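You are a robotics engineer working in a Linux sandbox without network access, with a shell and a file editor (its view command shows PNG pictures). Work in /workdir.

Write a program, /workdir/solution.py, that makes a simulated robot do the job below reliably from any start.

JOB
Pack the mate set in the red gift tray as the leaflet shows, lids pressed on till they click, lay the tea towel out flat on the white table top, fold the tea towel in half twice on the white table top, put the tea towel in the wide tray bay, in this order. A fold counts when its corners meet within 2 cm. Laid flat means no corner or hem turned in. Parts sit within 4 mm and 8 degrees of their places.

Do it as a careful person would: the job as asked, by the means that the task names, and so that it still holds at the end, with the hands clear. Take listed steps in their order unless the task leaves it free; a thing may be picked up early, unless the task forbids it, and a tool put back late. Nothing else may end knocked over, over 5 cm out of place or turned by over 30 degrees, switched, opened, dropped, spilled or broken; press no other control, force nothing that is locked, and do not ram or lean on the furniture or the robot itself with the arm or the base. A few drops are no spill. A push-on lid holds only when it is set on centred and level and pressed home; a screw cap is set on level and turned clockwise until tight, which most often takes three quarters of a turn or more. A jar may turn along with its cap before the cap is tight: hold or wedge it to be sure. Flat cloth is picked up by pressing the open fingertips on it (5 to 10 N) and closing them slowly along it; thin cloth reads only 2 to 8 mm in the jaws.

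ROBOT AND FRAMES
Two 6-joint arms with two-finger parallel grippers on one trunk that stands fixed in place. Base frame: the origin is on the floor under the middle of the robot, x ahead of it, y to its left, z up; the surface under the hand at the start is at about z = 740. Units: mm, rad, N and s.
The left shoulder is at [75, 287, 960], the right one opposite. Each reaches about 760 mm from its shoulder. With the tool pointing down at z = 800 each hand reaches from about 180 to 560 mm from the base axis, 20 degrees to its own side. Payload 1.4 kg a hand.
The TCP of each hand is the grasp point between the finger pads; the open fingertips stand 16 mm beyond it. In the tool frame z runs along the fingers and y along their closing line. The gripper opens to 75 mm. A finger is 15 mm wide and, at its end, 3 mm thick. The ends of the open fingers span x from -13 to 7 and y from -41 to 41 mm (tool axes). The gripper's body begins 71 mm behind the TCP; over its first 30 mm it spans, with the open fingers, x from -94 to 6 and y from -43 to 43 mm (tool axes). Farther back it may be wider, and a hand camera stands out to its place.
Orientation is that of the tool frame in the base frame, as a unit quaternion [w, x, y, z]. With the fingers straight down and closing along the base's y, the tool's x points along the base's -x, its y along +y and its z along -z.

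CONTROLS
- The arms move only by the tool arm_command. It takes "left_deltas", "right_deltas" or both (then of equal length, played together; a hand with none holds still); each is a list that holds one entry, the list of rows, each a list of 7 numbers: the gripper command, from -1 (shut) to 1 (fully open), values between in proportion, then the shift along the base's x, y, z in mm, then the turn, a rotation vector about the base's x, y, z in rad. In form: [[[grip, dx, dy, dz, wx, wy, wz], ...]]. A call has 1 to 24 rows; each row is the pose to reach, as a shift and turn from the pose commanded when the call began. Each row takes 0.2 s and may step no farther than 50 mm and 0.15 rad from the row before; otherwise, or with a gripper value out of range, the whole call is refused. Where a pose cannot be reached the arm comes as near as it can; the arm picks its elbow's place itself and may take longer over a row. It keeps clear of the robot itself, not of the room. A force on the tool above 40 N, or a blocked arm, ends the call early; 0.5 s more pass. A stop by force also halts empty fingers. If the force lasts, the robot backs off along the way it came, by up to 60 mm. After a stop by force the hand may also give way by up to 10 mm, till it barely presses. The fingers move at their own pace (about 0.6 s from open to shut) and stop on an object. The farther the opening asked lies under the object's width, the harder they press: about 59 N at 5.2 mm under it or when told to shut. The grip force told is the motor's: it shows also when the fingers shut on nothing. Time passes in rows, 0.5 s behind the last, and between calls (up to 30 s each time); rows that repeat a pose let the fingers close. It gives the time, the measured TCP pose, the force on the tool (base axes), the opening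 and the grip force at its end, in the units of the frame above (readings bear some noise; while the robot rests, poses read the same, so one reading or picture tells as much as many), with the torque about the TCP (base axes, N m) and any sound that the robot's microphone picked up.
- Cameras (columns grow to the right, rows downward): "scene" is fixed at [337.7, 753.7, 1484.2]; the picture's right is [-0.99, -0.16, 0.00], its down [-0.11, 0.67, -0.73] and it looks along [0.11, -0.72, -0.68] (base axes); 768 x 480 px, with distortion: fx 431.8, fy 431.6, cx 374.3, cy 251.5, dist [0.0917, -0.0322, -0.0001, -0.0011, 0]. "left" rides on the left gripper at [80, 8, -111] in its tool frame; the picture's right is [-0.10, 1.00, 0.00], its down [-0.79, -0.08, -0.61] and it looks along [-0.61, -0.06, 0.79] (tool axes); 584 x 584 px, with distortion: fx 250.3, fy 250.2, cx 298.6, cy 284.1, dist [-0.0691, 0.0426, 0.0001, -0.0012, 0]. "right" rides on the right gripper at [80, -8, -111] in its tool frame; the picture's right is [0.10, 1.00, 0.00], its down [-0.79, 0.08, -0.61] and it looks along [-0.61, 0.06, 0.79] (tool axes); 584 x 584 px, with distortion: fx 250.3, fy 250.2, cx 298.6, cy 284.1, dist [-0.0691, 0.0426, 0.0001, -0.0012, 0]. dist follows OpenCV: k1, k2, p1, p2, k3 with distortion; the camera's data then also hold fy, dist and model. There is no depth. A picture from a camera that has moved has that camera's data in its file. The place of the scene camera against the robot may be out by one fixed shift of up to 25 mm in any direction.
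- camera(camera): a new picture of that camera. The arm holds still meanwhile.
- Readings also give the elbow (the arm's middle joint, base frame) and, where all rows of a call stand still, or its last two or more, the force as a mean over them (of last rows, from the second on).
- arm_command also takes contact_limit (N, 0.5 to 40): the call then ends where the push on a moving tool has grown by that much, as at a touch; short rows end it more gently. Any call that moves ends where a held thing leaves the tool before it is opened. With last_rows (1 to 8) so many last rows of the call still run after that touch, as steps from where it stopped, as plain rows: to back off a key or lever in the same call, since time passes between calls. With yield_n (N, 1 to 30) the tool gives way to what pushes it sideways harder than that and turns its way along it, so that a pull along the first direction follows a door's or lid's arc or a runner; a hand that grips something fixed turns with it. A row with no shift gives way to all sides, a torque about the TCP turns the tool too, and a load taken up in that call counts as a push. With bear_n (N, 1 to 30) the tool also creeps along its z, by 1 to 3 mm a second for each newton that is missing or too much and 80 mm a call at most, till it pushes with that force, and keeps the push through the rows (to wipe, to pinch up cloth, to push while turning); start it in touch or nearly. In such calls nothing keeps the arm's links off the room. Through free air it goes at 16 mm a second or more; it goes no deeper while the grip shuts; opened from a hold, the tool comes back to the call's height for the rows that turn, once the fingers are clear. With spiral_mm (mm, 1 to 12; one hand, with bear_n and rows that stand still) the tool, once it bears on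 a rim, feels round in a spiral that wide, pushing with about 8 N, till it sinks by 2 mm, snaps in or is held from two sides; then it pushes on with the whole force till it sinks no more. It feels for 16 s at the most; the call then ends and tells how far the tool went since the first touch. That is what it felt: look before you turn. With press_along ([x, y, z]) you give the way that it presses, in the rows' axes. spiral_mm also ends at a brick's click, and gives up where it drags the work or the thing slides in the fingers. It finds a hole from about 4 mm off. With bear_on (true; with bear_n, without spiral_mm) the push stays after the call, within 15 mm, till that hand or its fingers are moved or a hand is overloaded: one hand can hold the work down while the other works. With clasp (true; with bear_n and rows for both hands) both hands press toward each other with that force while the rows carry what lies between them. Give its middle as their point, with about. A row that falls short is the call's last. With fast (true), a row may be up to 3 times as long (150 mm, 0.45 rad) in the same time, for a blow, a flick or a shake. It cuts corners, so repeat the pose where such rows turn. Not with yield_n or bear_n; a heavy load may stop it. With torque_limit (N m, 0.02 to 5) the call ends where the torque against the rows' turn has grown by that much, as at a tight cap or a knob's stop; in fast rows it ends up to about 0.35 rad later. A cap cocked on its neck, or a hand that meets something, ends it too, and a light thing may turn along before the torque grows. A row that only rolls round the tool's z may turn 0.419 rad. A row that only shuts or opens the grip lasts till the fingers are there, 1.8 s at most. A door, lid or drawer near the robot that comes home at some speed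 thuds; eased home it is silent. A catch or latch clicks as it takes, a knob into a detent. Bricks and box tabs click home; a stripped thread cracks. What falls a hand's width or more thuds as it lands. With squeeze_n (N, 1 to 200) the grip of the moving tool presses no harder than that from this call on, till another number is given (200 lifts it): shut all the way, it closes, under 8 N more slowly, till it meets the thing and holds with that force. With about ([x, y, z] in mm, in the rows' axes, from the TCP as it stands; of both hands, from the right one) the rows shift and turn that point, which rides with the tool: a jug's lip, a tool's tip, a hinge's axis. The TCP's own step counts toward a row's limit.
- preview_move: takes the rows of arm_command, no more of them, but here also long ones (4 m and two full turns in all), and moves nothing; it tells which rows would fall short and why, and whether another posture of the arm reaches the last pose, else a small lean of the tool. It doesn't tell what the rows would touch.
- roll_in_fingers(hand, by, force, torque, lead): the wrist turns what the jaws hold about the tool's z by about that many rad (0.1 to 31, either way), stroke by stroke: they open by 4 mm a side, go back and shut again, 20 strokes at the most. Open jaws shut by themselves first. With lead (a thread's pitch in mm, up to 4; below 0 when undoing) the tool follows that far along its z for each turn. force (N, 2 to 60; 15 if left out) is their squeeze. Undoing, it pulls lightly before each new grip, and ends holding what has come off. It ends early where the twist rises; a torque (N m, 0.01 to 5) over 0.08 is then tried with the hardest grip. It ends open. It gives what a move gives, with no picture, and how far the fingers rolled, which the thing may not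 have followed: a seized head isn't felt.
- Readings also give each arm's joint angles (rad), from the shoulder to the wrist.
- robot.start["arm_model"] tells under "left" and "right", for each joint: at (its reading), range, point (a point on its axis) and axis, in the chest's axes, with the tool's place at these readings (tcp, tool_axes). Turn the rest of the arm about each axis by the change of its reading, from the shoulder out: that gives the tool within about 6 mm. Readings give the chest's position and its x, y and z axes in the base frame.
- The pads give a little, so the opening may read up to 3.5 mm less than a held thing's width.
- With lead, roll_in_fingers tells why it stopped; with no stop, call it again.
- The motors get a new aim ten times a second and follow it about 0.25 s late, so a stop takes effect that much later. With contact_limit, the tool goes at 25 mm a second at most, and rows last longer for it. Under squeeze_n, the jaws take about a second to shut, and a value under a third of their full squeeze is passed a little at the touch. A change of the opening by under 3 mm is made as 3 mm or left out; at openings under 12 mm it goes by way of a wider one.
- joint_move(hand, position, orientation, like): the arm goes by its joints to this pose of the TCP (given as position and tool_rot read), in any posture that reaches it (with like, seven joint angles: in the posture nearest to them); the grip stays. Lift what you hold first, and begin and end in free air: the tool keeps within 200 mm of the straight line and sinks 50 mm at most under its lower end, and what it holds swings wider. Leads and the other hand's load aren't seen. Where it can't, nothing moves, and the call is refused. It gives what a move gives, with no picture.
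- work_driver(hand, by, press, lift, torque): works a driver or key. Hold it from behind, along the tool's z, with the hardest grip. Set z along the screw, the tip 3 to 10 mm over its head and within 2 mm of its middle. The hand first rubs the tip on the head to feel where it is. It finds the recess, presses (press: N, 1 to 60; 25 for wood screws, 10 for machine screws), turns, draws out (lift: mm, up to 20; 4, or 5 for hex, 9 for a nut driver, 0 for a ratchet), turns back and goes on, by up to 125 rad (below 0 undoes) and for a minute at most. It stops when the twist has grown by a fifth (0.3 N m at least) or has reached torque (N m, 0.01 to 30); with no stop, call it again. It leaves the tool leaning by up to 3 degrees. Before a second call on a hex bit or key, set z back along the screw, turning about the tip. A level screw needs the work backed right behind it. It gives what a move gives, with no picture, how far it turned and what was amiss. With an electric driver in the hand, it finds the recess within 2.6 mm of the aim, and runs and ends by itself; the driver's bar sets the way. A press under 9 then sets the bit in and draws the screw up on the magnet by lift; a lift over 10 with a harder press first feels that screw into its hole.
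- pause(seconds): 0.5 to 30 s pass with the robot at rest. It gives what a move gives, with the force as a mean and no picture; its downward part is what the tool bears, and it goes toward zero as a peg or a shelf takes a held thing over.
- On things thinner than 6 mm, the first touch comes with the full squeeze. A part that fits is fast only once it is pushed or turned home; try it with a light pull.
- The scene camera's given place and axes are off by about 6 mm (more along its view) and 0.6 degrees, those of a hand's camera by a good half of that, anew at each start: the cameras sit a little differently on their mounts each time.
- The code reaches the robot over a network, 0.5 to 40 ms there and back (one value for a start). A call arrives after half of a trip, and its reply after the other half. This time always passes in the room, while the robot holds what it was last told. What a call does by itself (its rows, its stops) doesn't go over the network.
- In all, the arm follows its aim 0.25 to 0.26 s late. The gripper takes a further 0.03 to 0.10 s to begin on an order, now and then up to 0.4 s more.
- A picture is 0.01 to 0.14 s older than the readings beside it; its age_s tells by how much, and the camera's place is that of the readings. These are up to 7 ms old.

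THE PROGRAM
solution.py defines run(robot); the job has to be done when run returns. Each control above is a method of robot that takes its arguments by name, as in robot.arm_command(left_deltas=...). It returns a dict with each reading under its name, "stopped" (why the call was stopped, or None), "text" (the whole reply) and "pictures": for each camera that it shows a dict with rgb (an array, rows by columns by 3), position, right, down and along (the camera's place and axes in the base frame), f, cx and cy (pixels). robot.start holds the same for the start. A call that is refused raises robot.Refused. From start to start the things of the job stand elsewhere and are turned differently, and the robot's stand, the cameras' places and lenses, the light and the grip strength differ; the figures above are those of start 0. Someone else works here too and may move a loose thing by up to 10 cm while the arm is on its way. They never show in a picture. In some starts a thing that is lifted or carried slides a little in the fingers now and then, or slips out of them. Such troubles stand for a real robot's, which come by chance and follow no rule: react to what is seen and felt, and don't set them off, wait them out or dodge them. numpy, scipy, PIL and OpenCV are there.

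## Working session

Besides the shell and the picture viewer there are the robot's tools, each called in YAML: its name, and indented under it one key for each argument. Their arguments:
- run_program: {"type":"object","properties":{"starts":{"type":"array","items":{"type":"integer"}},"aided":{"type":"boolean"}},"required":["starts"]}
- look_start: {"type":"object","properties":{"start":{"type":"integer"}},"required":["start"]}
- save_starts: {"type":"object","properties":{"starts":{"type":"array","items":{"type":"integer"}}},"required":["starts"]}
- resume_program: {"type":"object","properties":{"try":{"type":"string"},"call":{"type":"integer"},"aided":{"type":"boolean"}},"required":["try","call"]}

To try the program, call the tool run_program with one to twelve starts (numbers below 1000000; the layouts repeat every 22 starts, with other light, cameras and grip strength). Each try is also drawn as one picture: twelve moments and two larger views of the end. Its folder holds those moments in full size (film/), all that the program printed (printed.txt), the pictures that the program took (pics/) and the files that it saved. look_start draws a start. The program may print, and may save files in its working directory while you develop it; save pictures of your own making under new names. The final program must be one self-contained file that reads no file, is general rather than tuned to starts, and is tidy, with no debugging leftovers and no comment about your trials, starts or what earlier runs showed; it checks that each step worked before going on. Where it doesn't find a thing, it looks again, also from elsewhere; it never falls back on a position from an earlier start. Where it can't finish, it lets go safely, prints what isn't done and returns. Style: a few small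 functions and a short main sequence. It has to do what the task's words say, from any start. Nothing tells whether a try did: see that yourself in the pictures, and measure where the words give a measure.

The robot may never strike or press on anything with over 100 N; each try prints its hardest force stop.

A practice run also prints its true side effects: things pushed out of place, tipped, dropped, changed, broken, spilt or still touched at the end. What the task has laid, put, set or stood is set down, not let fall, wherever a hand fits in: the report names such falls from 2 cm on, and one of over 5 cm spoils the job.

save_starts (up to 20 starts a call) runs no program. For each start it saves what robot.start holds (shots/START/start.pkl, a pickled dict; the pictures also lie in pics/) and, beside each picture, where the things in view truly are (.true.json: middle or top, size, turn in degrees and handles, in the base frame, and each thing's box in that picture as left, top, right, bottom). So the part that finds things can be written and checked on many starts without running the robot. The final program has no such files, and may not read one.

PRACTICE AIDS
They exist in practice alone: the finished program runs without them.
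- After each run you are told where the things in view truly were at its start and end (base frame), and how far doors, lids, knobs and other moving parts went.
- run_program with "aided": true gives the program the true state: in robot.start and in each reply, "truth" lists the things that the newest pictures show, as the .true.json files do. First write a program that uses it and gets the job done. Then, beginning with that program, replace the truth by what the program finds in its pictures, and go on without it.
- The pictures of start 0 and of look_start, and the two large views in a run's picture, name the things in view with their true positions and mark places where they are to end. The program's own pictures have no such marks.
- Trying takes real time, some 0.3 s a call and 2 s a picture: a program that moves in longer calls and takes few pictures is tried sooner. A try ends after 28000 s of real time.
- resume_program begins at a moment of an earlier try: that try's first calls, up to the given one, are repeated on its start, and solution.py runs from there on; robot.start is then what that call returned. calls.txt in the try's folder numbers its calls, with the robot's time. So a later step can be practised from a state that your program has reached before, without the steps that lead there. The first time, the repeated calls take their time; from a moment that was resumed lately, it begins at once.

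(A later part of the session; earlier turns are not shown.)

```bash
cd /workdir; cat src/fold.py; cat src/x21.py; cat src/exp.py
```

```text
# ---------------------------------------------------------------- folding the towel

OPEN_EDGE = 295.0
PINCHED = np.array([50.0, 12.0, 0.0])


def seen_corner(view, point, stacked=False):
    corner = corner_near(corners_in(view, stacked), point, 60)
    true = true_corner(point, stacked)  #D
    say('seen', corner and corner[0], corner and round(heading(corner[1][:, 0])), 'true', true[0])  #D
    return corner or true


def inspect(bench, arm, corner, tag):
    TAG[0] = 'T ' + tag
    view = look_down(bench, arm, placed(corner, [35, 40, 0]), facing(0), 150)
    say('RESULT', tag, pairs(), TRUTH['tea towel']['top_z'])  #D
    return seen_corner(view, corner[0], True)


def first_fold(bench, four):
    """Lifts the near corners, lays the far half down on its face and draws the near half over it. Returns the lower corners."""
    arms = [bench.right, bench.left]
    TAG[0] = 'T near'  #D
    park(bench.left)
    yaws = take_edge(bench, [(corner[0], toward(angle)) for corner, angle in zip(four, (-135, 135))])
    frames = {arm: facing(0) for arm in arms}
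    if None in yaws.values() or not (sides := stretch(bench, frames, bench.tray_edge + 150)):
        raise Trouble("the towel's corners could not be pinched")
    swing_down(sides, frames, [(222, 352), (307, 324), (330, 240), (392, 205), (425, 172), (445, 150)])
    scene('fold1 top')  #D
    draw(sides, {arm: facing(0, -6) for arm in arms}, [(410, 135), (380, 115)], 15)
    TAG[0] = 'T fold1 aim'  #D
    lower = [seen_corner(View(arm), at([OPEN_EDGE, sides[arm] + 50 * arm.side], CLOTH)) for arm in arms]
    goals = [placed(corner, PINCHED) for corner in lower]
    along, span = unit(goals[1] - goals[0]), sides[arms[1]] - sides[arms[0]]
    back = np.cross(along, UP)
    sweep({arm: [at(sum(goals) / 2 + arm.side * span / 2 * along + x * back, TABLE + z) for x, z in ((35, 75), (8, 35), (0, 12))] for arm in arms},
          {arm: facing(heading(back)) for arm in arms}, 15, 4)
    TAG[0] = 'T fold1 laid'; View(arms[0]); View(arms[1]); say('RESULT laid', round(span), length(goals[1] - goals[0]).round(), pairs())  #D
    outward = sideways(arms)
    spots = smooth_out(outward)
    TAG[0] = 'T fold1 smooth'; View(arms[0]); View(arms[1]); say('RESULT smooth', pairs())  #D
    stroke(spots, outward, 24)
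    release(arms)
    for arm, corner in zip(arms, lower):
        inspect(bench, arm, corner, 'fold1 done')
    return lower


def pinch_edge(arm, edge, inward, layers):
    """Pins the layers with one finger and pushes their edges up against it with the other."""
    yaw = wrap(heading(inward) - 90 - arm.bearing(edge), 180) + arm.bearing(edge)
    frame = turn(np.cross(inward, UP) * np.radians(1.5 * layers)) @ pinch_pose(arm, edge + 22 * inward, yaw, 0)[1]
    before = corners()  #D
    held = pinch({arm: (edge + 21 * inward, frame)}, 66, 10, inward={arm: inward})
    TAG[0] = 'T layers'; View(arm); say('LAYERS', arm.opening, arm.grip, (corners() - before).astype(int).tolist())  #D
    if not held:
        raise Trouble("the towel's end could not be gripped")


def second_fold(bench, lower):
    """Takes the left end of the strip and lays it on the right end. Returns the lower corner."""
    arm, v, inset = bench.left, V['v2'], 54
    park(bench.right)
    target = inspect(bench, arm, lower[0], 'fold2 aim')
    move(arm, at(placed(lower[1], [20, v, 0]), TABLE + 130), facing(0), step=45, within=30)
    pinch_edge(arm, placed(lower[1], [0, v, 0]), lower[1][1][:, 0], 2)
    start, goal, outward = tips(arm), placed(target, [inset, v, 0]), -target[1][:, 0]

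    def arc(angles):
        poses = []
        for angle in np.radians(angles):
            point = at(start + (goal - start) * (1 - np.cos(angle)) / 2, TABLE + 12 + 0.9 * (230 - inset) * np.sin(angle))
            frame = facing(heading(target[1][:, 1]))
            poses.append(tip_at(point, arm.leaned(tip_at(point, frame)[0], frame)))
        return {arm: poses}

    travel(arc((15, 30, 45, 60, 75, 90, 105, 120)), 15, 20)
    TAG[0] = 'T fold2 top'; View(arm); scene('fold2 top')  #D
    travel(arc((135, 150, 165, 180)), 15, 4)
    TAG[0] = 'T fold2 laid'; View(arm); say('RESULT laid', pairs())  #D
    frame = pinch_pose(arm, goal, heading(target[1][:, 1]), 0)[1]
    fingers({arm: 40})
    raise_hands([arm])
    inspect(bench, arm, target, 'fold2 open')
    stroke({arm: (placed(target, [70, 22, 0]), frame)}, {arm: outward}, 13)
    raise_hands([arm])
    inspect(bench, arm, target, 'fold2 done')
    park(arm)
    return lower[0]


def knock_up(bench, corner, edge, inward):
    arm = bench.right
    pinch_edge(arm, placed(corner, edge), inward, 4)
    spots = smooth_out({arm: -inward})
    TAG[0] = 'T knock smooth'; View(arm); say('RESULT smooth', pairs())  #D
    stroke(spots, {arm: -inward}, 24)
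    raise_hands([arm])
    inspect(bench, arm, corner, 'knocked')


def lay_in_bay(bench, corner):
    """Lifts the folded towel by its open end and draws it down into the bay."""
    arm, bay, v, inset = bench.right, placed(bench.tray, BAY), V['vt'], 54
    pinch_edge(arm, placed(corner, [0, v, 0]), corner[1][:, 0], 4)
    start, upright = tips(arm), {arm: facing(90)}
    sweep({arm: [start + [0, 15, 60]]}, {arm: arm.frame}, 20)
    TAG[0] = 'T lifted'; View(arm); say('RESULT lifted', pairs())  #D
    sweep({arm: [start + [20, 60, 160], start + [30, 60, 270]]}, {arm: facing(0)}, 20)
    way = [[bay[0] + 105 - inset - distance, bay[1] - 80 + v, TABLE + 10 + height] for distance, height in taut_way(220 - inset, 20)]
    sweep({arm: [[380, bay[1] + 60, 1020], at(way[0], 1020), way[0], way[0]]}, upright, 20)
    scene('bay hang'); say('RESULT bayhang', pairs())  #D
    sweep({arm: way[1:]}, upright, 15, 5)
    TAG[0] = 'T bay laid'; View(arm); say('RESULT baylaid', pairs())  #D
    outward = sideways([arm])
    spots = smooth_out(outward)
    TAG[0] = 'T bay smooth'; View(arm); say('RESULT smooth', pairs())  #D
    stroke(spots, outward, 24)
    raise_hands([arm])
    TAG[0] = 'T bay done'; look_down(bench, arm, bay, facing(0), 230); say('RESULT bay', pairs(), TRUTH['tea towel']['top_z'], corners().mean(0) + bench.d - bay)  #D
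def main(robot):
    b = fresh(robot); BENCH.append(b); N = start_no() // 22
    V.update(lays=2, cheat=True, v2=[25, 45, 80, 55][N], vt=[25, 45, 45, 25][N]); say('variant', V)
    c = second_fold(b, first_fold(b, spread(b)))
    inspect(b, b.right, c, 'right look')
    if N in (0, 3): knock_up(b, c, [30, 0, 0], c[1][:, 1])
    if N in (1,): knock_up(b, c, [0, 25, 0], c[1][:, 0])
    lay_in_bay(b, c)

class Desk: pass
V = dict(lays=4)
def fresh(robot):
    L, R = Arm(robot, 'left'), Arm(robot, 'right')
    TAG[0] = 'cal'; say('start', start_no())
    b = Desk(); b.left, b.right = L, R
    b.tray = calibrate(R)
    move(R, [330, -580, 1000], facing(-30, 10))
    calibrate(L, b.tray)
    b.d = b.tray[0] - at(TRUTH['red gift tray']['centre'], TABLE)
    b.tray_edge = b.tray[0][1] + 212
    b.right_edge = max(b.tray[0][1] + 212 + 50, -70)
    return b
def rel(): c = corners(); return (c - c.mean(0)).round().astype(int).tolist()
def corners_truth():
    c = corners(); return (pdist(c[:, :2]) - pdist([[0, 0], [465, 0], [465, 349], [0, 349]])).round(), c[:, 2], TRUTH['tea towel']['lies_open'], TRUTH['tea towel']['top_z']
def pairs():
    c = corners(); return ' '.join(f"{i}{j}:{(c[i] - c[j]).astype(int).tolist()}" for i, j in ((0, 3), (1, 2), (3, 2))).replace(', ', ',') + f' max {pdist(c).max():.0f}'
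BENCH = []
def true_corner(point, stacked):
    c = corners() + BENCH[0].d; near = [p for p in c if length((p - point)[:2]) < 70] or [point]
    p = max(near, key=lambda p: p[2]) if stacked else min(near, key=lambda p: p[2]); right = p[1] < BENCH[0].tray_edge + 330
    return at(p, CLOTH), about(2, np.radians(90 if right else -90)) @ about(0, np.pi * right)
def true_four(b, attempt):
    miss, _, lies, _ = corners_truth()
    if lies < 0.93 or np.abs(miss).max() > (30 if attempt > 1 else 20): return None
    c = corners() + b.d; c = c[np.argsort(c[:, 0])]; c = [*sorted(c[:2], key=lambda p: p[1]), *sorted(c[2:], key=lambda p: p[1])]
    return [(at(p, CLOTH), about(2, np.radians(90 if k % 2 == 0 else -90)) @ about(0, np.pi * (k in (0, 3)))) for k, p in enumerate(c)]
```

```bash
cd /workdir; cat src/towel.py; cat src/vision.py; cat src/debug.py
```

```text
# ---------------------------------------------------------------- seeing the towel

TOWEL = np.array([460.0, 345.0])
CLOTH = TABLE + 2
GREEN = (-1, 2, -1)
STRIPES = (18.6, 34.6), (46.0, 53.0)
DOTS = np.array([(x, y, 0) for x in np.linspace(101.5, 358.5, 5) for y in np.linspace(48, 297, 4)])
DOT_RADII = np.array([8.2, 15.8, 0])


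def greens(view):
    mask = (view.tint(GREEN) > 0.42) & (view.g - view.r > -0.03) & (view.g - view.b > 0.12) & (view.g > -1.9)
    return cv2.medianBlur(np.uint8(mask), 3) & view.free


def green_points(view):
    """Points of the towel's stripes and dots, as they lie on the table."""
    pixels = pixels_of(greens(view))
    points = view.ground(pixels, CLOTH) if len(pixels) else np.zeros((0, 3))
    points = points[(np.abs(points[:, :2] - [390, 100]) < [270, 560]).all(1)]
    if len(points) < 30:
        return points[:0]
    points = points[::1 + len(points) // 1000]
    groups = fclusterdata(points, 85, "distance")
    return points[groups == np.bincount(groups).argmax()]


def stripe_end(view, near, outward, reach):
    """The outer end of the largest piece of stripe near a point, and the direction along it from there; or None."""
    mask = greens(view)
    pixels = pixels_of(mask)
    if len(pixels):
        mask[tuple(pixels[length(view.ground(pixels, CLOTH) - near) > reach].T[::-1])] = 0
    pixels = pixels_of(largest_patch(mask))
    if len(pixels) < 200:
        return None
    points = view.ground(pixels, CLOTH + 8)
    apart = length(points - points[(points @ outward).argmax()])
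    last, piece = points[apart < 24], points[apart < 60]
    inward = np.linalg.eigh(np.cov(piece.T))[1][:, 2]
    inward *= np.sign(inward @ (piece.mean(0) - last.mean(0)) + 1e-9)
    return last.mean(0) + inward * np.percentile((last - last.mean(0)) @ inward, 3), inward


def corner_outline(view, eye):
    """A corner's own x runs along the long edge and its y along the short one."""
    curves = [DOTS[0] + circle(0, 1, 0, 340, 16) * DOT_RADII]
    for low, high in STRIPES:
        curves += [line([low, 95, 0], [low, 32, 0], 9), line([high, 32, 0], [high, 95, 0], 9)]
    layer = view.tint(GREEN)
    return [(points if eye[2] > 0 else points[::-1], layer) for points in curves]


def dots_in(view, height=CLOTH):
    """The middle of each dot in the picture, with the heading of its short axis."""
    count, labels = cv2.connectedComponents(greens(view))
    for label in range(1, count):
        points = view.ground(pixels_of(labels == label), height)
        if len(points) > 15:
            sizes, axes = np.linalg.eigh(np.cov(points[:, :2].T))
            if np.all(np.abs(2 * np.sqrt(np.abs(sizes)) - DOT_RADII[:2]) < [4, 6]):
                yield points.mean(0), heading(axes[:, 0])


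def by_dots(view, pose, spot, height=CLOTH):
    """A corner's pose, corrected so that the dots near this spot of the towel lie where they are seen; or None."""
    seen = np.array([middle for middle, _ in dots_in(view, height)]).reshape(-1, 3)
    seen = seen[(cdist(seen, placed(pose, DOTS)).min(1) < 28) & (length(seen - placed(pose, spot)) < 165)]
    if len(seen) < 2:
        return None
    expected = placed(pose, DOTS[cdist(seen, placed(pose, DOTS)).argmin(1)])
    first, second = (points - points.mean(0) for points in (expected, seen))
    swing = about(2, np.arctan2(np.cross(first, second)[:, 2].sum(), (first * second).sum()))
    say('dots', len(seen), seen.mean(0) - expected.mean(0), length(first @ swing.T - second).max().round(1))  #D
    return seen.mean(0) + swing @ (pose[0] - expected.mean(0)), swing @ pose[1]


def corners_in(view, stacked=False):
    """The poses of the corners that lie open. In a stack, stripes of a lower layer may show beyond a corner."""
    green, found = greens(view), []
    stripe = line([26.6, 35, 0], [26.6, 90, 0], 8)
    beyond = np.array([[x, -y - 24 * stacked, 0] for x in range(6, 47, 5) for y in (8, 15)])

    def covered(pose, points, mask=green):
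        return sample(mask, view.project(placed(pose, points)), 0).mean()

    for (middle, yaw), swing, flip in product(dots_in(view), (0, 180), (0, np.pi)):
        frame = about(2, np.radians(yaw + swing)) @ about(0, flip)
        guess = middle - frame @ DOTS[0], frame
        if covered(guess, stripe) > 0.3 and covered(guess, beyond) < 0.5:
            scale = 250 / length(guess[0] - view.eye[0])
            pose, share = fit([view], corner_outline, guess, [6, 6, 4, 3, 3, 5], (round(9 * scale), round(1 + 3 * scale), 2))
            SCORE.append((pose[0], round(share, 2), covered(pose, stripe), round(covered(pose, beyond, view.free - green), 2)))  #D
            if share > 0.68 and covered(pose, stripe) > 0.7 and covered(pose, beyond, view.free - green) > 0.9:
                frame = about(2, np.radians(heading(pose[1][:, 0]))) @ about(0, np.pi * (pose[1][2, 2] < 0))
                found.append((view.ground(view.project(pose[0]), CLOTH + 3 * stacked)[0], frame))
    return found


def hem_shows(view, corner):
    """Tells whether the wide stripe runs right up to where this corner's hem should be."""
    x, y, _ = placed(undone(corner), view.ground(pixels_of(greens(view)), CLOTH)).T
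    stripe = y[(np.abs(x - 27) < 14) & (np.abs(y - 20) < 45)]
    say('hem', corner[0][:2], len(stripe) and np.percentile(stripe, 3).round(1))  #D
    return len(stripe) > 20 and np.percentile(stripe, 3) < 15


def corner_near(corners, point, reach):
    """The corner nearest to a point, or None if there is none within reach."""
    apart = [length((pose[0] - point)[:2]) for pose in corners]
    return corners[np.argmin(apart)] if corners and min(apart) < reach else None


# ---------------------------------------------------------------- pictures

FINGER_INSIDE = np.array([[-6.0, 0, 15.7], [-31, 0, -19.3]])
FINGER_OUTSIDE = np.array([[6.0, 3.4, 11.9], [6, 7.4, -10.6], [6, 17.8, -35.2]])


def finger_edges(side, opening):
    """The inner and the outer edge of a finger as the camera sees them, in the tool's frame."""
    return [(edge + [0, opening / 2, 0]) * [1, side, 1] for edge in (FINGER_INSIDE, FINGER_OUTSIDE)]


class View:
    """A picture of a hand's camera. The table is about 1 in `rgb`; r, g and b are the logarithms."""

    def __init__(self, arm):
        reply = arm.robot.camera(camera=arm.name)
        picture = reply["pictures"][arm.name]
        point, frame = joined(camera_pose(picture), undone(arm.mount))
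        arm.q = inverse(point - arm.foot, frame)
        keep(reply, arm.name, arm)  #D
        self.arm, self.q, self.eye, self.hand = arm, arm.q, arm.eye(), arm.pose()
        self.lens = np.array([[picture["f"], 0, picture["cx"]], [0, picture["fy"], picture["cy"]], [0, 0, 1]])
        self.distortion = np.array(picture["dist"], float)
        self.rgb = cv2.GaussianBlur(np.array(picture["rgb"], np.float32), (0, 0), 0.8) / np.float32(arm.white)
        self.r, self.g, self.b = np.moveaxis(np.log(self.rgb + 0.02), 2, 0)
        self.free = self.beside_hand()

    def beside_hand(self):
        """Mask of the pixels that the hand does not cover."""
        covered = np.zeros(self.r.shape, np.uint8)
        for side in (1, -1):
            inside, outside = finger_edges(side, self.arm.opening)
            root = [outside[-1] + (outside[-1] - outside[-2]) * 1.2, inside[-1] + [0, 0, -20]]
            shape = self.project(placed(self.hand, np.vstack([inside[::-1], outside, root])))
            cv2.fillPoly(covered, [np.int32(shape)], 1)
        covered = cv2.dilate(covered, np.ones((7, 7)))
        covered[366:, 90:500] = covered[430:] = 1
        return np.pad(1 - covered[3:-3, 3:-3], 3)

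    def project(self, points):
        local = placed(undone(self.eye), points)
        flat = local[..., :2] / np.maximum(local[..., 2:], 1.0)
        square = np.minimum((flat ** 2).sum(-1, keepdims=True), 4)
        k1, k2, p1, p2, _ = self.distortion
        bent = flat * (1 + k1 * square + k2 * square ** 2 + 2 * (flat @ [[p2], [p1]])) + square * [p2, p1]
        return bent * self.lens.diagonal()[:2] + self.lens[:2, 2]

    def ground(self, pixels, z=TABLE):
        """The points at height z that these pixels show."""
        flat = cv2.undistortPoints(np.array(pixels, float).reshape(-1, 1, 2), self.lens, self.distortion)[:, 0]
        rays = np.c_[flat, np.ones(len(flat))] @ self.eye[1].T
        return self.eye[0] + rays * (z - self.eye[0][2]) / np.minimum(rays[:, 2:], -0.05)

    def tint(self, weights):
        return weights[0] * self.r + weights[1] * self.g + weights[2] * self.b

    def hide(self, points):
        """Leaves out the part of the picture that the hull of these points covers."""
        ahead = points[placed(undone(self.eye), points)[:, 2] > 15]
        if len(ahead):
            cv2.fillConvexPoly(self.free, cv2.convexHull(np.int32(self.project(ahead))), 0)

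    def shows(self, points):
        return sample(self.free, self.project(points), 0) > 0


def sample(layer, pixels, order=1):
    return map_coordinates(layer, [pixels[..., 1], pixels[..., 0]], order=order)


def ramp(value, low, high):
    return np.clip((value - low) / (high - low), 0, 1)


def line(start, end, count):
    return np.linspace(start, end, count, dtype=float)


def circle(centre, radius, start=0, end=350, count=36):
    angles = np.radians(np.linspace(start, end, count))
    return centre + radius * np.c_[np.cos(angles), np.sin(angles), 0 * angles]


def find_edge(view, points, layer, reach):
    """Looks across a curve for the step at which the layer rises toward the curve's left."""
    pixels = view.project(points)
    normals = unit(np.gradient(pixels, axis=0)[:, ::-1] * [1, -1])
    offsets = np.arange(-reach - 1.5, reach + 1.51, 0.5)
    across = pixels[:, None] + normals[:, None] * offsets[:, None]
    values, free = sample(layer, across), sample(view.free, across, 0)
    colours = np.dstack([sample(view.rgb[..., channel], across) for channel in range(3)])
    rise = (values[:, 4:] - values[:, :-4]) * free[:, 4:] * free[:, :-4]
    change = length(colours[:, 4:] - colours[:, :-4])
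    near = np.abs(np.arange(rise.shape[1]) - rise.argmax(1)[:, None]) <= 2
    best, each = (change * near)[:, 1:-1].argmax(1) + 1, np.arange(len(points))
    before, peak, after = (change[each, best + k] for k in (-1, 0, 1))
    offset = offsets[best + 2] + np.clip((after - before) / (4 * (2 * peak - before - after) + 1e-9), -0.25, 0.25)
    good = (rise[each, best] > 0.1) & (free[each, best - 1] * free[each, best + 5] > 0) & view.shows(points)
    return pixels + normals * offset[:, None], normals * good[:, None]


def fit(views, outline, guess, spread, reaches=(8, 4, 2)):
    """Moves a thing's pose until its outline lies on the edges in the pictures.

    `outline(view, eye)` gives curves in the thing's own frame, each with the layer to look in.
    `spread` tells how far the pose may be from the guess: three shifts in mm and three turns in degrees.
    Returns the pose and the share of the outline that was found."""
    def pose_for(x):
        return joined(guess, ((x * spread)[:3], turn(np.radians(x * spread)[3:])))

    def misses(x):
        pose = pose_for(x)
        return np.concatenate([((view.project(placed(pose, points)) - pixels) * normals).sum(1)
                               for view, points, pixels, normals in found] + [2 * x])

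    x = np.zeros(6)
    for reach in reaches:
        pose, found = pose_for(x), []
        for view in views:
            curves = outline(view, placed(undone(pose), view.eye[0]))
            edges = [(points, *find_edge(view, placed(pose, points), layer, reach)) for points, layer in curves]
            found.append((view, *map(np.vstack, zip(*edges))))
        x = least_squares(misses, x, loss="soft_l1", f_scale=max(0.4, reach / 8), max_nfev=12).x
    hit = np.concatenate([normals.any(1) for *_, normals in found]) & (np.abs(misses(x)[:-6]) < 1.2)
    shown = sum(view.shows(placed(pose, points)).sum() for view, points, *_ in found)
    FITS.append((found, hit))  #D
    return pose_for(x), hit.sum() / max(shown, min(len(hit) * 0.6, 100))


def largest_patch(mask):
    count, labels, stats, _ = cv2.connectedComponentsWithStats(np.uint8(mask), connectivity=4)
    return labels == 1 + stats[1:, 4].argmax() if count > 1 else labels > 0


def pixels_of(mask):
    return np.argwhere(mask)[:, ::-1]


import pickle, time, traceback
np.set_printoptions(precision=1, suppress=True, linewidth=200)
LOG = open("log.txt", "w")
PICS = []
FITS = []
SCORE = [0, 0]
TRUTH = {}
T0 = time.time()
def say(*a):
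    print(*a, file=LOG, flush=True)
def note(reply, rows, first, options):
    for arm, poses in rows.items():
        p, R = poses[min(first + 23, len(poses) - 1)]
        say(f"  t{reply['time_s']:.1f} r{time.time()-T0:.0f} {arm.name[0]} n{len(poses)}", p, 'e', arm.point - p, np.degrees(turn_vector(arm.frame @ R.T)), 'F', arm.force, 'op', arm.opening, options or '', reply['stopped'] or '')
    extra = [l for l in reply['text'].split('\n') if not l.startswith(('left_', 'right_', 'chest', 'time_s')) and 'joints allow' not in l]
    extra = [l[:110] for l in extra if 'stops so far' not in l]
    if extra: say('    >>', extra)
TAG = ['']
def keep(reply, name, arm=None, tag=''):
    tag = tag or TAG[0]; del FITS[:]
    p = reply['pictures'][name]
    for t in reply.get('truth') or []: TRUTH[t['name']] = t
    PICS.append(dict(cam=name, tag=tag, taken=reply.get('taken'), pic={k: (cv2.imencode('.png', np.array(p[k]))[1] if k == 'rgb' else p[k]) for k in p.keys()}, truth=reply.get('truth'),
        arm=arm and {k: v for k, v in arm.__dict__.items() if k != 'robot'}))
    t = TRUTH.get('tea towel')
    say('PIC', len(PICS) - 1, name, tag, *((np.array(t['own_corners']).astype(int).tolist(), t['lies_open'], t['top_z']) if t and (tag.startswith('T') or name == 'scene') else ()))
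def shot(robot, name, arm=None, tag='T'):
    keep(robot.camera(camera=name), name, arm, tag)
def corners():
    return np.array(TRUTH['tea towel']['own_corners'])
def run(robot):
    ROBOT.append(robot)
    try:
        main(robot)
    except Exception:
        say(traceback.format_exc()); print(traceback.format_exc()[-150:])
    pickle.dump(PICS, open('log.pkl', 'wb'))
NAMES = {("tin", "green"): "green yerba tin", ("tin", "pink"): "pink sugar tin", ("tin", "orange"): "orange coffee tin", ("cup", "cup"): "wooden mate cup",
         ("lid", "green"): "green tin lid", ("lid", "pink"): "pink tin lid", ("lid", "orange"): "orange tin lid", "straw": "steel drinking straw"}
def true_miss(key):
    if NAMES[key] not in TRUTH: return ''
    t, tr = TRUTH[NAMES[key]], TRUTH['red gift tray']
    P = at(tr['centre'], 740), about(2, np.radians(wrap(tr['yaw'], 90)))
    goal = STRAW_SEAT[0] if key == 'straw' else at(RINGS[key[1]], SEAT_HEIGHTS[key[0]] + HEIGHTS[key[0]] / 2)
    return f"TRUE {placed(P, goal) - t['centre']} tilt {t['tilt']} tray {tr['centre'][:2]} {tr['yaw']}"
SCENES = np.array([[338, 754, 1484], [236, 1400, 1979], [-519, 797, 2226], [156, -425, 1776], [208, -835, 1928], [-326, 812, 2268], [331, 1068, 1771], [42, -158, 2112], [104, 756, 1421], [116, 385, 1684], [344, 506, 1565], [246, 730, 1453], [-216, 669, 1892], [68, 250, 2211], [-287, 766, 2322], [-362, -1708, 2275], [163, 761, 1502], [169, -710, 1705], [14, 1080, 1592], [42, -868, 2013], [-100, -1410, 1892], [262, -1164, 1674], [230, 790, 1944], [-216, 1721, 2261], [68, 263, 1856], [169, -256, 1815], [301, -577, 1696], [211, -574, 1701], [310, 1028, 1818], [230, -591, 1612], [183, -901, 1413], [209, 607, 1507], [78, 858, 1632], [-60, 1000, 2182], [78, -877, 1955], [-503, 854, 2146], [-17, 392, 1730], [175, 710, 1536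], [-796, -2533, 1814], [73, 913, 1107], [-88, -741, 2011], [-191, -1916, 2148], [206, 157, 1855], [47, -1097, 2282], [-57, -688, 2006], [210, 1340, 2052], [246, -659, 1699], [191, -666, 1669], [353, -789, 1476], [-367, 724, 2296], [272, 831, 1495], [-453, -2289, 2268], [206, 153, 1881], [137, -459, 1795], [84, 983, 2102], [209, 525, 1655], [-234, 802, 2319], [-367, 854, 2232], [-368, 715, 2312], [57, 17, 1876], [10, 113, 1872], [201, 18, 1944], [58, -972, 1889], [110, -1232, 1633], [-57, -74, 2174], [-540, -2348, 2329], [331, 800, 1409], [212, 870, 1959], [181, -193, 1905], [202, -807, 1555], [218, -547, 1707], [-649, -985, 1921], [406, 788, 1561], [222, 624, 1503], [67, -1156, 1634], [295, 513, 1618], [383, 639, 1395], [201, -73, 1840], [209, 781, 1435], [124, 96, 1889]])
ROBOT = []
def start_no():
    return int(length(SCENES - ROBOT[0].start['pictures']['scene']['position']).argmin())
def scene(tag):
    shot(ROBOT[0], 'scene', None, tag)
def hide_board(view):
    for n in ('green tin lid', 'green yerba tin'):
        if n in TRUTH: view.hide(np.vstack([circle(TRUTH[n]['centre'] + np.array([0, 0, z]), 55) for z in ((-10, 15) if 'lid' in n else (-45, 45))]))
```

```bash
cd /workdir; cat src/pack.py; cat src/x4.py
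```

```text
# ---------------------------------------------------------------- packing the set

PARTS = [(kind, colour) for kind in ("tin", "lid") for colour in ("green", "pink", "orange")] + [("cup", "cup")]
PAD = np.array([-3.0, 0.0, 10.0])
GRIP_HEIGHTS = {"tin": 56, "cup": 47, "lid": 11}
SEAT_HEIGHTS = {"tin": TRAY_FLOOR, "cup": TRAY_FLOOR, "lid": TRAY_FLOOR + 78}
STRAW_SEAT = np.array([-90.0, -122.6, 29.0]), about(2, np.pi / 2)
STRAW_GRIP = np.array([-3.0, 0, 8]), np.diag([1.0, -1, -1])
SURVEY_LOOKS = [(130, 90, 230, -10, 32), (130, -100, 230, 10, 32), (90, 0, 290, 0, 25), (150, 190, 230, -20, 35),
                (150, -200, 230, 20, 35), (-40, -20, 280, 0, 8)]


class Bench:
    """What is known about the tray and the parts of the set."""

    def __init__(self, arm, tray):
        self.arm, self.tray, self.poses, self.packed = arm, tray, {}, []

    def tops(self, *left_out):
        return np.reshape([placed(pose, HEIGHTS[key[0]] * UP) for key, pose in self.poses.items() if key not in left_out], (-1, 3))

    def seat(self, key, tray=None):
        return joined(tray or self.tray, (at(RINGS[key[1]], SEAT_HEIGHTS[key[0]]), np.eye(3)))

    def look_for(self, view, keys):
        """Notes where these parts are now, as far as the picture shows them. Returns those that it shows."""
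        seen = {key: spot(view, *key, *((self.poses[key][0], 130) if key in self.poses else (self.tray[0] + [200, 0, 0], 380)))
                for key in keys}
        say('look_for', {k: p and p[0] for k, p in seen.items()})  #D
        seen = {key: pose for key, pose in seen.items() if pose}
        self.poses.update(seen)
        return list(seen)

    def survey(self, keys):
        """Looks from one place after another until these parts are found."""
        for key in keys:
            self.poses.pop(key, None)
        for *offset, yaw, tilt in SURVEY_LOOKS:
            if missing := [key for key in keys if key not in self.poses]:
                self.look_for(look_from(self.arm, placed(self.tray, offset), yaw, tilt), missing)

    def tray_in(self, view):
        """The tray's pose as this picture shows it; looks from higher up if the tray has been moved."""
        for key, pose in self.poses.items():
            view.hide(placed(pose, np.vstack([circle(z * UP, RADIUS + 2.5) for z in (20 * (key in self.packed), HEIGHTS[key[0]] + 2)])))
        pose, share = max((fit([view], tray_outline, self.tray, [8, 8, 3, 1, 1, 2], reaches) for reaches in ((10, 5, 3, 2), (24, 12, 6, 3, 2))),
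                          key=lambda found: found[1])
        say('tray_in', pose[0], np.degrees(turn_vector(pose[1])), round(share, 2))  #D
        if share < 0.4:
            return None
        self.place_tray(pose)
        return pose

    def place_tray(self, pose):
        self.tray = at(pose[0], TABLE), about(2, np.radians(heading(pose[1][:, 0])))
        self.poses.update({key: self.seat(key) for key in self.packed})

    def find_tray_again(self):
        rise(self.arm, 930)
        for *offset, yaw, tilt in TRAY_LOOKS[self.arm.name]:
            if pose := find_tray(look_from(self.arm, self.tray[0] + offset + 40 * UP, yaw, tilt), self.tray[0], 0.45):
                return self.place_tray(pose)
        raise Trouble("the tray is not to be seen")


def clearance(pose, tops):
    """How far the hand and its camera's view stay from the table, the robot and parts with these tops."""
    centres = placed(pose, HAND_BALLS[:, :3])
    offsets = centres[:, None] - tops
    apart = np.hypot(np.maximum(length(offsets[..., :2]) - RADIUS, 0), np.maximum(offsets[..., 2], 0))
    return min(off_base(pose), (np.c_[apart, centres[:, 2] - TABLE + 8].min(1) - HAND_BALLS[:, 3]).min())


def handiest(arm, poses, tops):
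    """Of these poses of the hand, the least awkward one that is in reach and clear of the other parts."""
    def cost(pose):
        joints = np.degrees(arm.joints(*pose))
        lean = np.degrees(np.arccos(-pose[1][2, 2]))
        return lean + 0.15 * abs(joints[5]) + 0.2 * abs(joints[4]) + 4 * max(0, 12 - clearance(pose, tops))

    poses = [(p, f) for p, f in poses if arm.reaches(p, f, 0.07) and arm.reaches(p + 50 * UP, f)]
    if not poses:
        raise Trouble(f"it is out of the {arm.name} hand's reach")
    return min(poses, key=cost)


def rise(arm, height):
    if arm.point[2] < height - 5:
        move(arm, at(arm.point, height), within=20)


def cross_to(arm, goal, tops, hanging):
    """Takes the hand, and what hangs that far below it, over the parts that stand in its way."""
    way = line(arm.point, goal[0], 20)
    in_way = length(way[:, None, :2] - tops[:, :2]).min(0) < 90
    height = max(max([TABLE + 36, *tops[in_way, 2]]) + 14 + hanging, goal[0][2])
    return travel({arm: [(at(arm.point, max(height, arm.point[2])), arm.frame), (at(goal[0], height), goal[1]), goal]})


def grip_on(point, frame):
    return point - frame @ PAD, frame


def come_over(bench, key):
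    """Brings the open hand over a part, following it if it is moved. Returns the frame for the grip, or None."""
    arm, kind = bench.arm, key[0]
    for _ in range(5):
        before = bench.poses[key]
        point = placed(before, GRIP_HEIGHTS[kind] * UP)
        frames = [facing(arm.bearing(point) + yaw, tilt) for yaw in range(-60, 61, 10) for tilt in range(0, 56, 3)]
        hand, frame = handiest(arm, [grip_on(point, frame) for frame in frames], bench.tops(key))
        hover = at(hand, before[0][2] + HEIGHTS[kind] + 45) + 20 * unit(at(frame[:, 0], 0))
        cross_to(arm, (hover, frame), bench.tops(), 20)
        TAG[0] = 'hover ' + ' '.join(key)  #D
        if key not in bench.look_for(View(arm), [other for other in bench.poses if other == key or other[0] != "lid" and other not in bench.packed]):
            return None
        if length(bench.poses[key][0] - before[0]) < 15:
            return frame
    return None


def take(bench, key):
    """Grips a part. Returns its pose in the hand, or None."""
    arm, kind = bench.arm, key[0]
    arm.gap = 72
    if (frame := come_over(bench, key)) is None:
        return None
    for above in (HEIGHTS[kind] - GRIP_HEIGHTS[kind] + 16, 0):
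        before = bench.poses[key]
        move(arm, *grip_on(placed(before, GRIP_HEIGHTS[kind] * UP) + above * UP, frame), step=15, within=4)
        TAG[0] = 'at ' + ' '.join(key)  #D
        if bench.look_for(View(arm), [key]) and length(bench.poses[key][0] - before[0]) > 15:
            return None
    move(arm, *grip_on(placed(bench.poses[key], GRIP_HEIGHTS[kind] * UP), frame), within=4)
    fingers({arm: 0}, rows=4)
    if not holds(arm):
        return None
    held = joined(undone(arm.pose()), bench.poses[key])
    held = held[0] - [0, placed(held, GRIP_HEIGHTS[kind] * UP)[1], 0], held[1]
    TAG[0] = 'shut ' + ' '.join(key)  #D
    return in_hand(View(arm), key, held, 0.55)


def holds(arm):
    return 44 < arm.opening < 60


def in_hand(view, key, held, least):
    """The pose of a held part in the hand: as the picture shows it if it does, else as it was."""
    pose, share = settle(view, *key, joined(view.hand, held), [3, 3, 2, 2, 2, 0] if key[0] == "tin" else [2, 2, 1, 1, 1, 0])
    seen = joined(undone(view.hand), pose)
    say('in_hand', seen[0], seen[0] - held[0], np.degrees(turn_vector(seen[1] @ held[1].T)), round(share, 2))  #D
    return seen if share > least else held


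def way_in(kind, seat, forward_way):
    """Poses and pushes that lead a part into its seat. A tin goes in tipped, its leading edge first."""
    if kind == "lid":
        return [((placed(seat, z * UP), seat[1]), push) for z, push in
                ((14, 0), (11, 0), (8, 0), (6, 1), (4, 3), (2, 6), (1, 10), (1, 15), (1, 20), (0, 24), (0, 28), (0, 28), (0, 28))]
    if kind == "cup":
        return [((placed(seat, z * UP), seat[1]), push) for z, push in zip(np.linspace(28, -1, 12), np.linspace(0, 3, 12))]
    steps = [(-4.5, 27, 10, 0), (-4.5, 18, 10, 0), (2, 15.5, 10, 1), (2, 12, 0, 2), (0, -1, 0, 3), (0, -1, 0, 3)]
    way = []
    for ahead, height, tip, push in [steps[0], *np.vstack([line(*pair, 5)[1:] for pair in zip(steps, steps[1:])])][:-2]:
        tipped = turn(np.cross(UP, forward_way) * np.radians(tip))
        way.append(((placed(seat, height * UP) + (RADIUS + ahead) * forward_way - tipped @ forward_way * RADIUS, tipped @ seat[1]), push))
    return way


def put_in(bench, key, held):
    """Carries a held part to its seat and puts it in. Tells whether it went home."""
    arm, kind = bench.arm, key[0]
    tops, seat = bench.tops(key, ("tin", key[1])), bench.seat(key)
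    spun = [joined((seat[0], about(2, np.radians(spin))), undone(held)) for spin in range(0, 360, 8)]
    spin = seat[1].T @ handiest(arm, spun, tops)[1] @ held[1]

    def rows_for(tray):
        seat = joined(bench.seat(key, tray), (np.zeros(3), spin))
        way = way_in(kind, seat, -unit(at(joined(seat, undone(held))[1][:, 0], 0)))
        return [joined(pose, undone(held)) for pose, _ in way], [push for _, push in way]

    for attempt in range(5):
        point, frame = rows_for(bench.tray)[0][0]
        if length((point - arm.point)[:2]) > 25:
            cross_to(arm, (point + 14 * UP, frame), bench.tops(key), arm.point[2] - joined(arm.pose(), held)[0][2] + 4)
        else:
            move(arm, at(arm.point, point[2] + 8), step=15)
        for look in range(5):
            if not holds(arm):
                return False
            TAG[0] = 'over ' + ' '.join(key)  #D
            view = View(arm)
            held = in_hand(view, key, held, 0.6 if kind == "tin" else 0.8)
            bench.poses[key] = joined(view.hand, held)
            if not (tray := bench.tray_in(view)):
                bench.find_tray_again()
                break
            rows, pushes = rows_for(tray)
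            miss = placed(rows[0], held[0]) - bench.poses[key][0]
            say('miss', miss, true_miss(key))  #D
            if look == 4 or length(miss[:2]) < 2 and abs(miss[2]) < 6:
                reply = play({arm: rows}, pushes=pushes)
                short = joined(arm.pose(), held)[0][2] - bench.seat(key, tray)[0][2]
                say('short', short)  #D
                ease(arm)
                if "snap" in reply["text"] if kind == "lid" else short < 5 and holds(arm):
                    return True
                break
            move(arm, *rows[0], step=10, within=20)
    return False


def let_go(arm, gap):
    fingers({arm: gap})
    move(arm, arm.point + 55 * UP, step=20, within=20)


def pack_part(bench, key):
    arm = bench.arm
    for _ in range(5):
        if key not in bench.poses:
            bench.survey([key])
        if key in bench.poses and (held := take(bench, key)) and put_in(bench, key, held):
            TAG[0] = 'in ' + ' '.join(key); View(arm); say('true', true_miss(key))  #D
            let_go(arm, 68)
            TAG[0] = 'done ' + ' '.join(key); View(arm); say('DONE', key, true_miss(key))  #D
            bench.packed.append(key)
            bench.poses[key] = bench.seat(key)
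            return
        if holds(arm) and arm.gap < 40:
            raise Trouble(f"the {key[1]} {key[0]} does not go home")
        let_go(arm, 72)
        bench.poses.pop(key, None)
    raise Trouble(f"the {key[1]} {key[0]} could not be picked up")


def rolled(bench, straw, held):
    """The handiest pose of the hand that holds the straw so; the straw may roll about its own axis."""
    poses = [joined((straw[0], straw[1] @ about(0, np.radians(roll))), undone(held)) for roll in range(-40, 41, 2)]
    return handiest(bench.arm, poses, bench.tops())


def find_straw(bench):
    for *offset, yaw, tilt in SURVEY_LOOKS[1:] + SURVEY_LOOKS[:1]:
        view = look_from(bench.arm, placed(bench.tray, offset), yaw, tilt)
        for height in (30, 9):
            if straw := spot_straw(view, placed(bench.tray, [130, -40, height]), 300):
                return straw
    raise Trouble("the straw is not to be seen")


def take_straw(bench, straw):
    """Grips the straw. Returns its pose in the hand, or None."""
    arm = bench.arm
    arm.gap = 36
    for above in (55, 22):
        point, frame = rolled(bench, straw, STRAW_GRIP)
        cross_to(arm, (point + above * UP, frame), bench.tops(), 20)
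        TAG[0] = 'hover straw'  #D
        before, straw = straw, spot_straw(View(arm), straw[0], 60)
        say('straw', straw and straw[0], SCORE)  #D
        if not straw or above < 30 and length(straw[0] - before[0]) > 15:
            return None
    move(arm, *rolled(bench, straw, STRAW_GRIP), step=10, within=3)
    fingers({arm: 0}, rows=4)
    held = joined(undone(arm.pose()), straw)
    return (held[0] * [1, 0, 1], STRAW_GRIP[1]) if arm.opening > 3 else None


def lay_straw(bench, held):
    """Lays the held straw in the clips."""
    arm = bench.arm
    point, frame = rolled(bench, joined(bench.tray, STRAW_SEAT), held)
    cross_to(arm, (point + 22 * UP, frame), bench.tops(), 25)
    for look in range(5):
        if arm.opening < 3:
            return
        TAG[0] = 'over straw'  #D
        view = View(arm)
        straw, share = fit([view], straw_outline, joined(view.hand, held), [4, 0.5, 1.5, 0, 2, 0.5], (10, 4, 2))
        held = joined(undone(view.hand), straw) if share > 0.3 else held
        view.hide(placed(straw, np.vstack([circle([x, 0, 0], 8) for x in (-75, 72)])))
        if not (tray := bench.tray_in(view)):
            bench.find_tray_again()
            return lay_straw(bench, held)
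        point, frame = rolled(bench, joined(tray, STRAW_SEAT), held)
        say('miss', point - arm.point, held[0], share, true_miss('straw'))  #D
        if look and length((point - arm.point)[:2]) < 1.5:
            break
        move(arm, point + 11 * UP, frame, step=10, within=20)
    play({arm: [(point + z * UP, frame) for z in (8, 5, 2, 0, -2, -2)]}, pushes=0)
    ease(arm)


def pack_straw(bench):
    arm, straw = bench.arm, None
    for _ in range(5):
        if held := take_straw(bench, straw or find_straw(bench)):
            lay_straw(bench, held)
        let_go(arm, 30)
        TAG[0] = 'done straw'  #D
        view = View(arm)
        straw = spot_straw(view, placed(bench.tray, STRAW_SEAT[0]), 40)
        seat = joined(bench.tray_in(view) or bench.tray, STRAW_SEAT)
        say('DONE straw', straw and placed(undone(seat), straw[0]), SCORE, true_miss('straw'))  #D
        if straw and length((straw[0] - seat[0])[:2]) < 2.6 and straw[1][:, 0] @ seat[1][:, 0] > 0.997:
            return
    raise Trouble("the straw does not lie in its clips")


def pack_set(bench):
    bench.survey(PARTS)
    for key in PARTS:
        pack_part(bench, key)
    pack_straw(bench)


def main(robot):
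    L, R = Arm(robot, 'left'), Arm(robot, 'right')
    TAG[0] = 'cal'
    bench = Bench(R, calibrate(R))
    move(L, [330, 250, 1020], facing(0, 10))
    TAG[0] = 'survey'
    pack_set(bench)
    TAG[0] = 'end'
    look_from(R, bench.tray[0] + [-50, -60, 240], 0, 0)
    TAG[0] = 'leaflet'
    look_from(R, np.array([500, -100, 960.]), 15, 65)
    look_from(R, np.array([540, -60, 930.]), 15, 60)
```

View /workdir/start0/pics/000_scene.png

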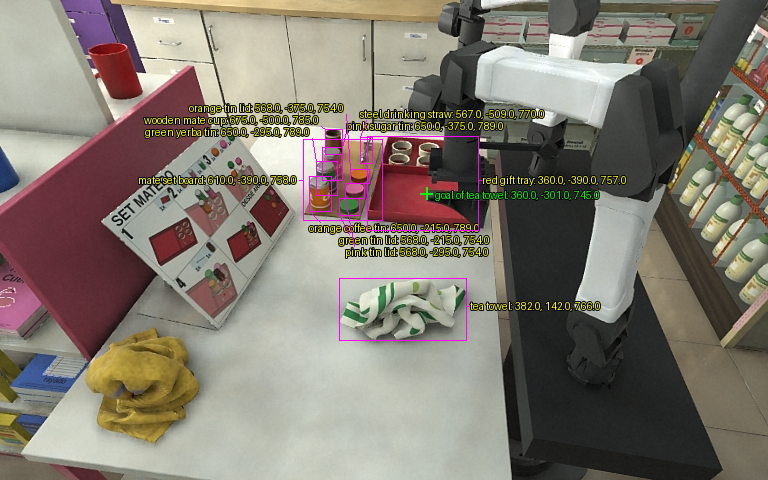

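```bash
cd /workdir; cat dev/state.py; cat src/state.py | cut -c1-400; ls runs | tail -14; ls runs/039_start1 | head -20; grep -n "PIC\|RESULT" runs/039_start1/log.txt | sed -n 1,200p | grep -n "fold1\|overview\|fold2" | cut -c1-200 | head -40; cat dev/h3.py
```

```text
"""state.py run -> src/state.py: the calibration of that run, for resumed experiments"""
from c1 import *
run=sys.argv[1];L=log(run);out="\n\nSAVED = {\n"
for n in('left','right'):
    a=[e['arm'] for e in L if e['cam']==n][-1]
    out+=f" '{n}': "+repr({k:(np.round(a[k],6).tolist() if k!='mount' else [np.round(x,7).tolist() for x in a[k]]) for k in('errors','lens_shift','white','mount')})+",\n"
t=next(th(e,'red gift tray') for e in L if th(e,'red gift tray'))
out+=f" 'tray': {frame(run).tolist()}, 'true_tray': {list(map(float,t['centre']))}}}\n"
out+='''class Desk: pass
def restore(robot):
    b = Desk()
    for n, side in (('left', 1), ('right', -1)):
        a = Arm.__new__(Arm); a.robot, a.name, a.side, a.foot = robot, n, side, np.array([60.0, 300.0 * side, 960.0])
        a.lag = a.lead = a.strain = np.zeros(6)
        for k, v in SAVED[n].items(): setattr(a, k, np.array(v) if k != 'mount' else tuple(map(np.array, v)))
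        a.read(robot.start); a.gap = a.opening if a.opening > 9 else 0; setattr(b, n, a)
    b.tray = np.array(SAVED['tray']), np.eye(3); b.tray_edge = b.tray[0][1] + 212; b.right_edge = max(b.tray_edge + 50, -70); b.d = b.tray[0] - at(SAVED['true_tray'], TABLE)
    return b
'''
open('/workdir/src/state.py','w').write(out)


SAVED = {
 'left': {'errors': [-0.001976, 0.004434, 0.001733, 0.039996, 0.014476, 0.006533, 1.47808, 3.914633, 0.310525, -0.001787, 0.00208, 0.001441], 'lens_shift': [-1.611668, 3.322365, 2.934172], 'white': [169.60417, 175.385692, 168.945175], 'mount': [[79.4395077, 6.4586686, -111.2524167], [[-0.0990725, -0.78614, -0.6100562], [0.99508, -0.0778302, -0.0613051], [0.0007136, -0.6131283, 0.789983]]]},
 'right': {'errors': [0.000367, -0.005169, 0.00369, 0.021608, 0.035282, -0.02258, -0.341421, 0.429306, -0.93009, -0.001582, -0.001044, -0.000845], 'lens_shift': [-1.064313, 1.350129, 3.528586], 'white': [195.04981, 201.525038, 191.61896], 'mount': [[79.8428354, -8.0443833, -110.6601081], [[0.0958184, -0.7878824, -0.6083257], [0.9953983, 0.0764819, 0.0577302], [0.0010413, -0.611058, 0.7915851]]]},
 'tray': [307.3, -386.4, 740.0], 'true_tray': [310.0, -390.0, 757.0]}
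class Desk: pass
def restore(robot):
    b = Desk()
    for n, side in (('left', 1), ('right', -1)):
        a = Arm.__new__(Arm); a.robot, a.name, a.side, a.foot = robot, n, side, np.array([60.0, 300.0 * side, 960.0])
        a.lag = a.lead = a.strain = np.zeros(6)
        for k, v in SAVED[n].items(): setattr(a, k, np.array(v) if k != 'mount' else tuple(map(np.array, v)))
        a.read(robot.start); a.gap = a.opening if a.opening > 9 else 0; setattr(b, n, a)
    b.tray = np.array(SAVED['tray']), np.eye(3); b.right_edge = b.tray[0][1] + 262
    return b
038_start75
038_start78
039_start1
039_start12
039_start24
039_start31
039_start36
039_start47
039_start57
039_start60
039_start7
039_start70
039_start77
039_start79
calls.txt
film
film.png
log.pkl
log.txt
pics
printed.txt
solution.py
9:32:PIC 8 left T overview [[324, 186, 741], [463, 234, 741], [404, 150, 759], [213, 160, 741]] 0.16 825.0
10:34:PIC 9 left T overview [[324, 186, 741], [463, 234, 741], [404, 150, 759], [213, 160, 741]] 0.16 825.0
11:36:PIC 10 left T overview [[324, 186, 741], [463, 234, 741], [404, 150, 759], [213, 160, 741]] 0.16 825.0
12:38:PIC 11 left T overview [[324, 186, 741], [463, 234, 741], [404, 150, 759], [213, 160, 741]] 0.16 825.0
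24:142:PIC 23 left T overview [[548, 374, 741], [519, -90, 742], [181, -80, 741], [204, 389, 741]] 0.95 756.0
25:147:PIC 24 left T overview [[548, 374, 741], [519, -90, 742], [181, -80, 741], [204, 389, 741]] 0.95 756.0
26:151:PIC 25 left T overview [[548, 374, 741], [519, -90, 742], [181, -80, 741], [204, 389, 741]] 0.95 756.0
27:155:PIC 26 left T overview [[548, 374, 741], [519, -90, 742], [181, -80, 741], [204, 389, 741]] 0.95 756.0
33:204:PIC 32 scene fold1 top [[342, 464, 741], [308, -4, 741], [444, 10, 866], [459, 430, 875]] 0.48 919.0
34:207:PIC 33 right T fold1 aim [[345, 464, 741], [302, -2, 741], [365, 4, 826], [387, 428, 833]] 0.43 874.0
35:209:PIC 34 left T fold1 aim [[345, 464, 741], [302, -2, 741], [365, 4, 826], [387, 428, 833]] 0.43 874.0
36:213:PIC 35 right T fold1 laid [[345, 464, 741], [300, -3, 741], [300, 14, 744], [355, 449, 743]] 0.48 781.0
37:214:PIC 36 left T fold1 laid [[345, 464, 741], [300, -3, 741], [300, 14, 744], [355, 449, 743]] 0.48 781.0
39:222:PIC 37 right T fold1 smooth [[343, 484, 741], [298, 7, 741], [291, 1, 743], [339, 478, 741]] 0.48 767.0
40:223:PIC 38 left T fold1 smooth [[343, 484, 741], [298, 7, 741], [291, 1, 743], [339, 478, 741]] 0.48 767.0
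42:240:PIC 39 right T fold1 done [[345, 503, 741], [298, 27, 741], [289, 25, 743], [339, 497, 746]] 0.48 765.0
43:241:RESULT fold1 done 03:[6,6,-5] 12:[9,2,-2] 32:[50,472,3] max 481 765.0
44:244:PIC 40 left T fold1 done [[345, 503, 741], [298, 27, 741], [289, 25, 743], [339, 497, 746]] 0.48 765.0
45:245:RESULT fold1 done 03:[6,6,-5] 12:[9,2,-2] 32:[50,472,3] max 481 765.0
46:249:PIC 41 left T fold2 aim [[345, 503, 741], [298, 27, 741], [289, 25, 743], [339, 497, 746]] 0.48 765.0
47:250:RESULT fold2 aim 03:[6,6,-5] 12:[9,2,-2] 32:[50,472,3] max 481 765.0
49:263:PIC 43 left T fold2 top [[254, 265, 741], [296, 33, 741], [284, 35, 743], [299, 177, 878]] 0.32 909.0
50:264:PIC 44 scene fold2 top [[254, 265, 741], [296, 33, 741], [284, 35, 743], [299, 177, 878]] 0.32 909.0
51:266:PIC 45 left T fold2 laid [[278, 214, 741], [297, 32, 741], [286, 33, 743], [291, 96, 745]] 0.31 782.0
53:271:PIC 46 left T fold2 open [[278, 214, 741], [297, 32, 741], [285, 34, 743], [288, 94, 746]] 0.3 788.0
54:272:RESULT fold2 open 03:[-10,120,-5] 12:[12,-2,-2] 32:[3,60,3] max 183 788.0
55:281:PIC 47 left T fold2 done [[286, 200, 741], [303, -5, 741], [290, -5, 742], [288, 42, 755]] 0.3 781.0
56:282:RESULT fold2 done 03:[-2,158,-14] 12:[13,0,-1] 32:[-2,47,13] max 206 781.0
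"""h3.py cols scale run:a-b ... : hand pictures rectified on the table around y=0, true corners numbered, pinches that follow"""
from top import *
ims=[];labs=[]
for a in sys.argv[3:]:
    run,_,sel=a.partition(':');L=data(run);T=open(f'/workdir/runs/{run}/log.txt').read().split('\n')
    I=[i for i,e in enumerate(L) if e['tag'].startswith(sel[1:])] if sel[0]=='@' else range(int(sel.split('-')[0]),int(sel.split('-')[-1])+1)
    for i in I:
        e=L[i]
        if e['cam']=='scene':continue
        v=replay(S,e);c=v.hand[0];sc=float(sys.argv[2]);W=sc*160
        im,px=rect([v],sc,c[1]+W,c[1]-W,c[0]+W,c[0]-W);t=th(e,'tea towel')
        for k,p in enumerate(np.array(t['own_corners'])+e['d'] if t else[]):
            q=px(v.ground(v.project(p),743)[0]);cv2.circle(im,q,3,(0,0,255),-1);cv2.putText(im,f'{k} z{p[2]-740:.0f}',(q[0]+5,q[1]),0,.4,(0,0,255))
        k=next(k for k,l in enumerate(T) if l.startswith(f'PIC {i} '))
        for l in T[k+1:]:
            if l.startswith('PIC'):break
            if m:=re.match(r'take_end (\w+) (\w+) \[(.*)\] (\S+) (\S+) (\S+)',l):
                p=np.array(m[3].split(),float);u=S.toward(float(m[5])+90)*float(m[6])/2;cv2.line(im,px(p-u),px(p+u),(255,0,0) if m[1]=='left' else(200,0,200),2)
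            if l.startswith('held'):cv2.putText(im,l[5:30],(4,36),0,.5,(255,0,0))
        ims.append(im);labs.append(f"{run[9:]}:{i} {e['tag'][2:]} {c[:2].round()}")
mont(ims,'../v/a.png',int(sys.argv[1]),None,labs)
```

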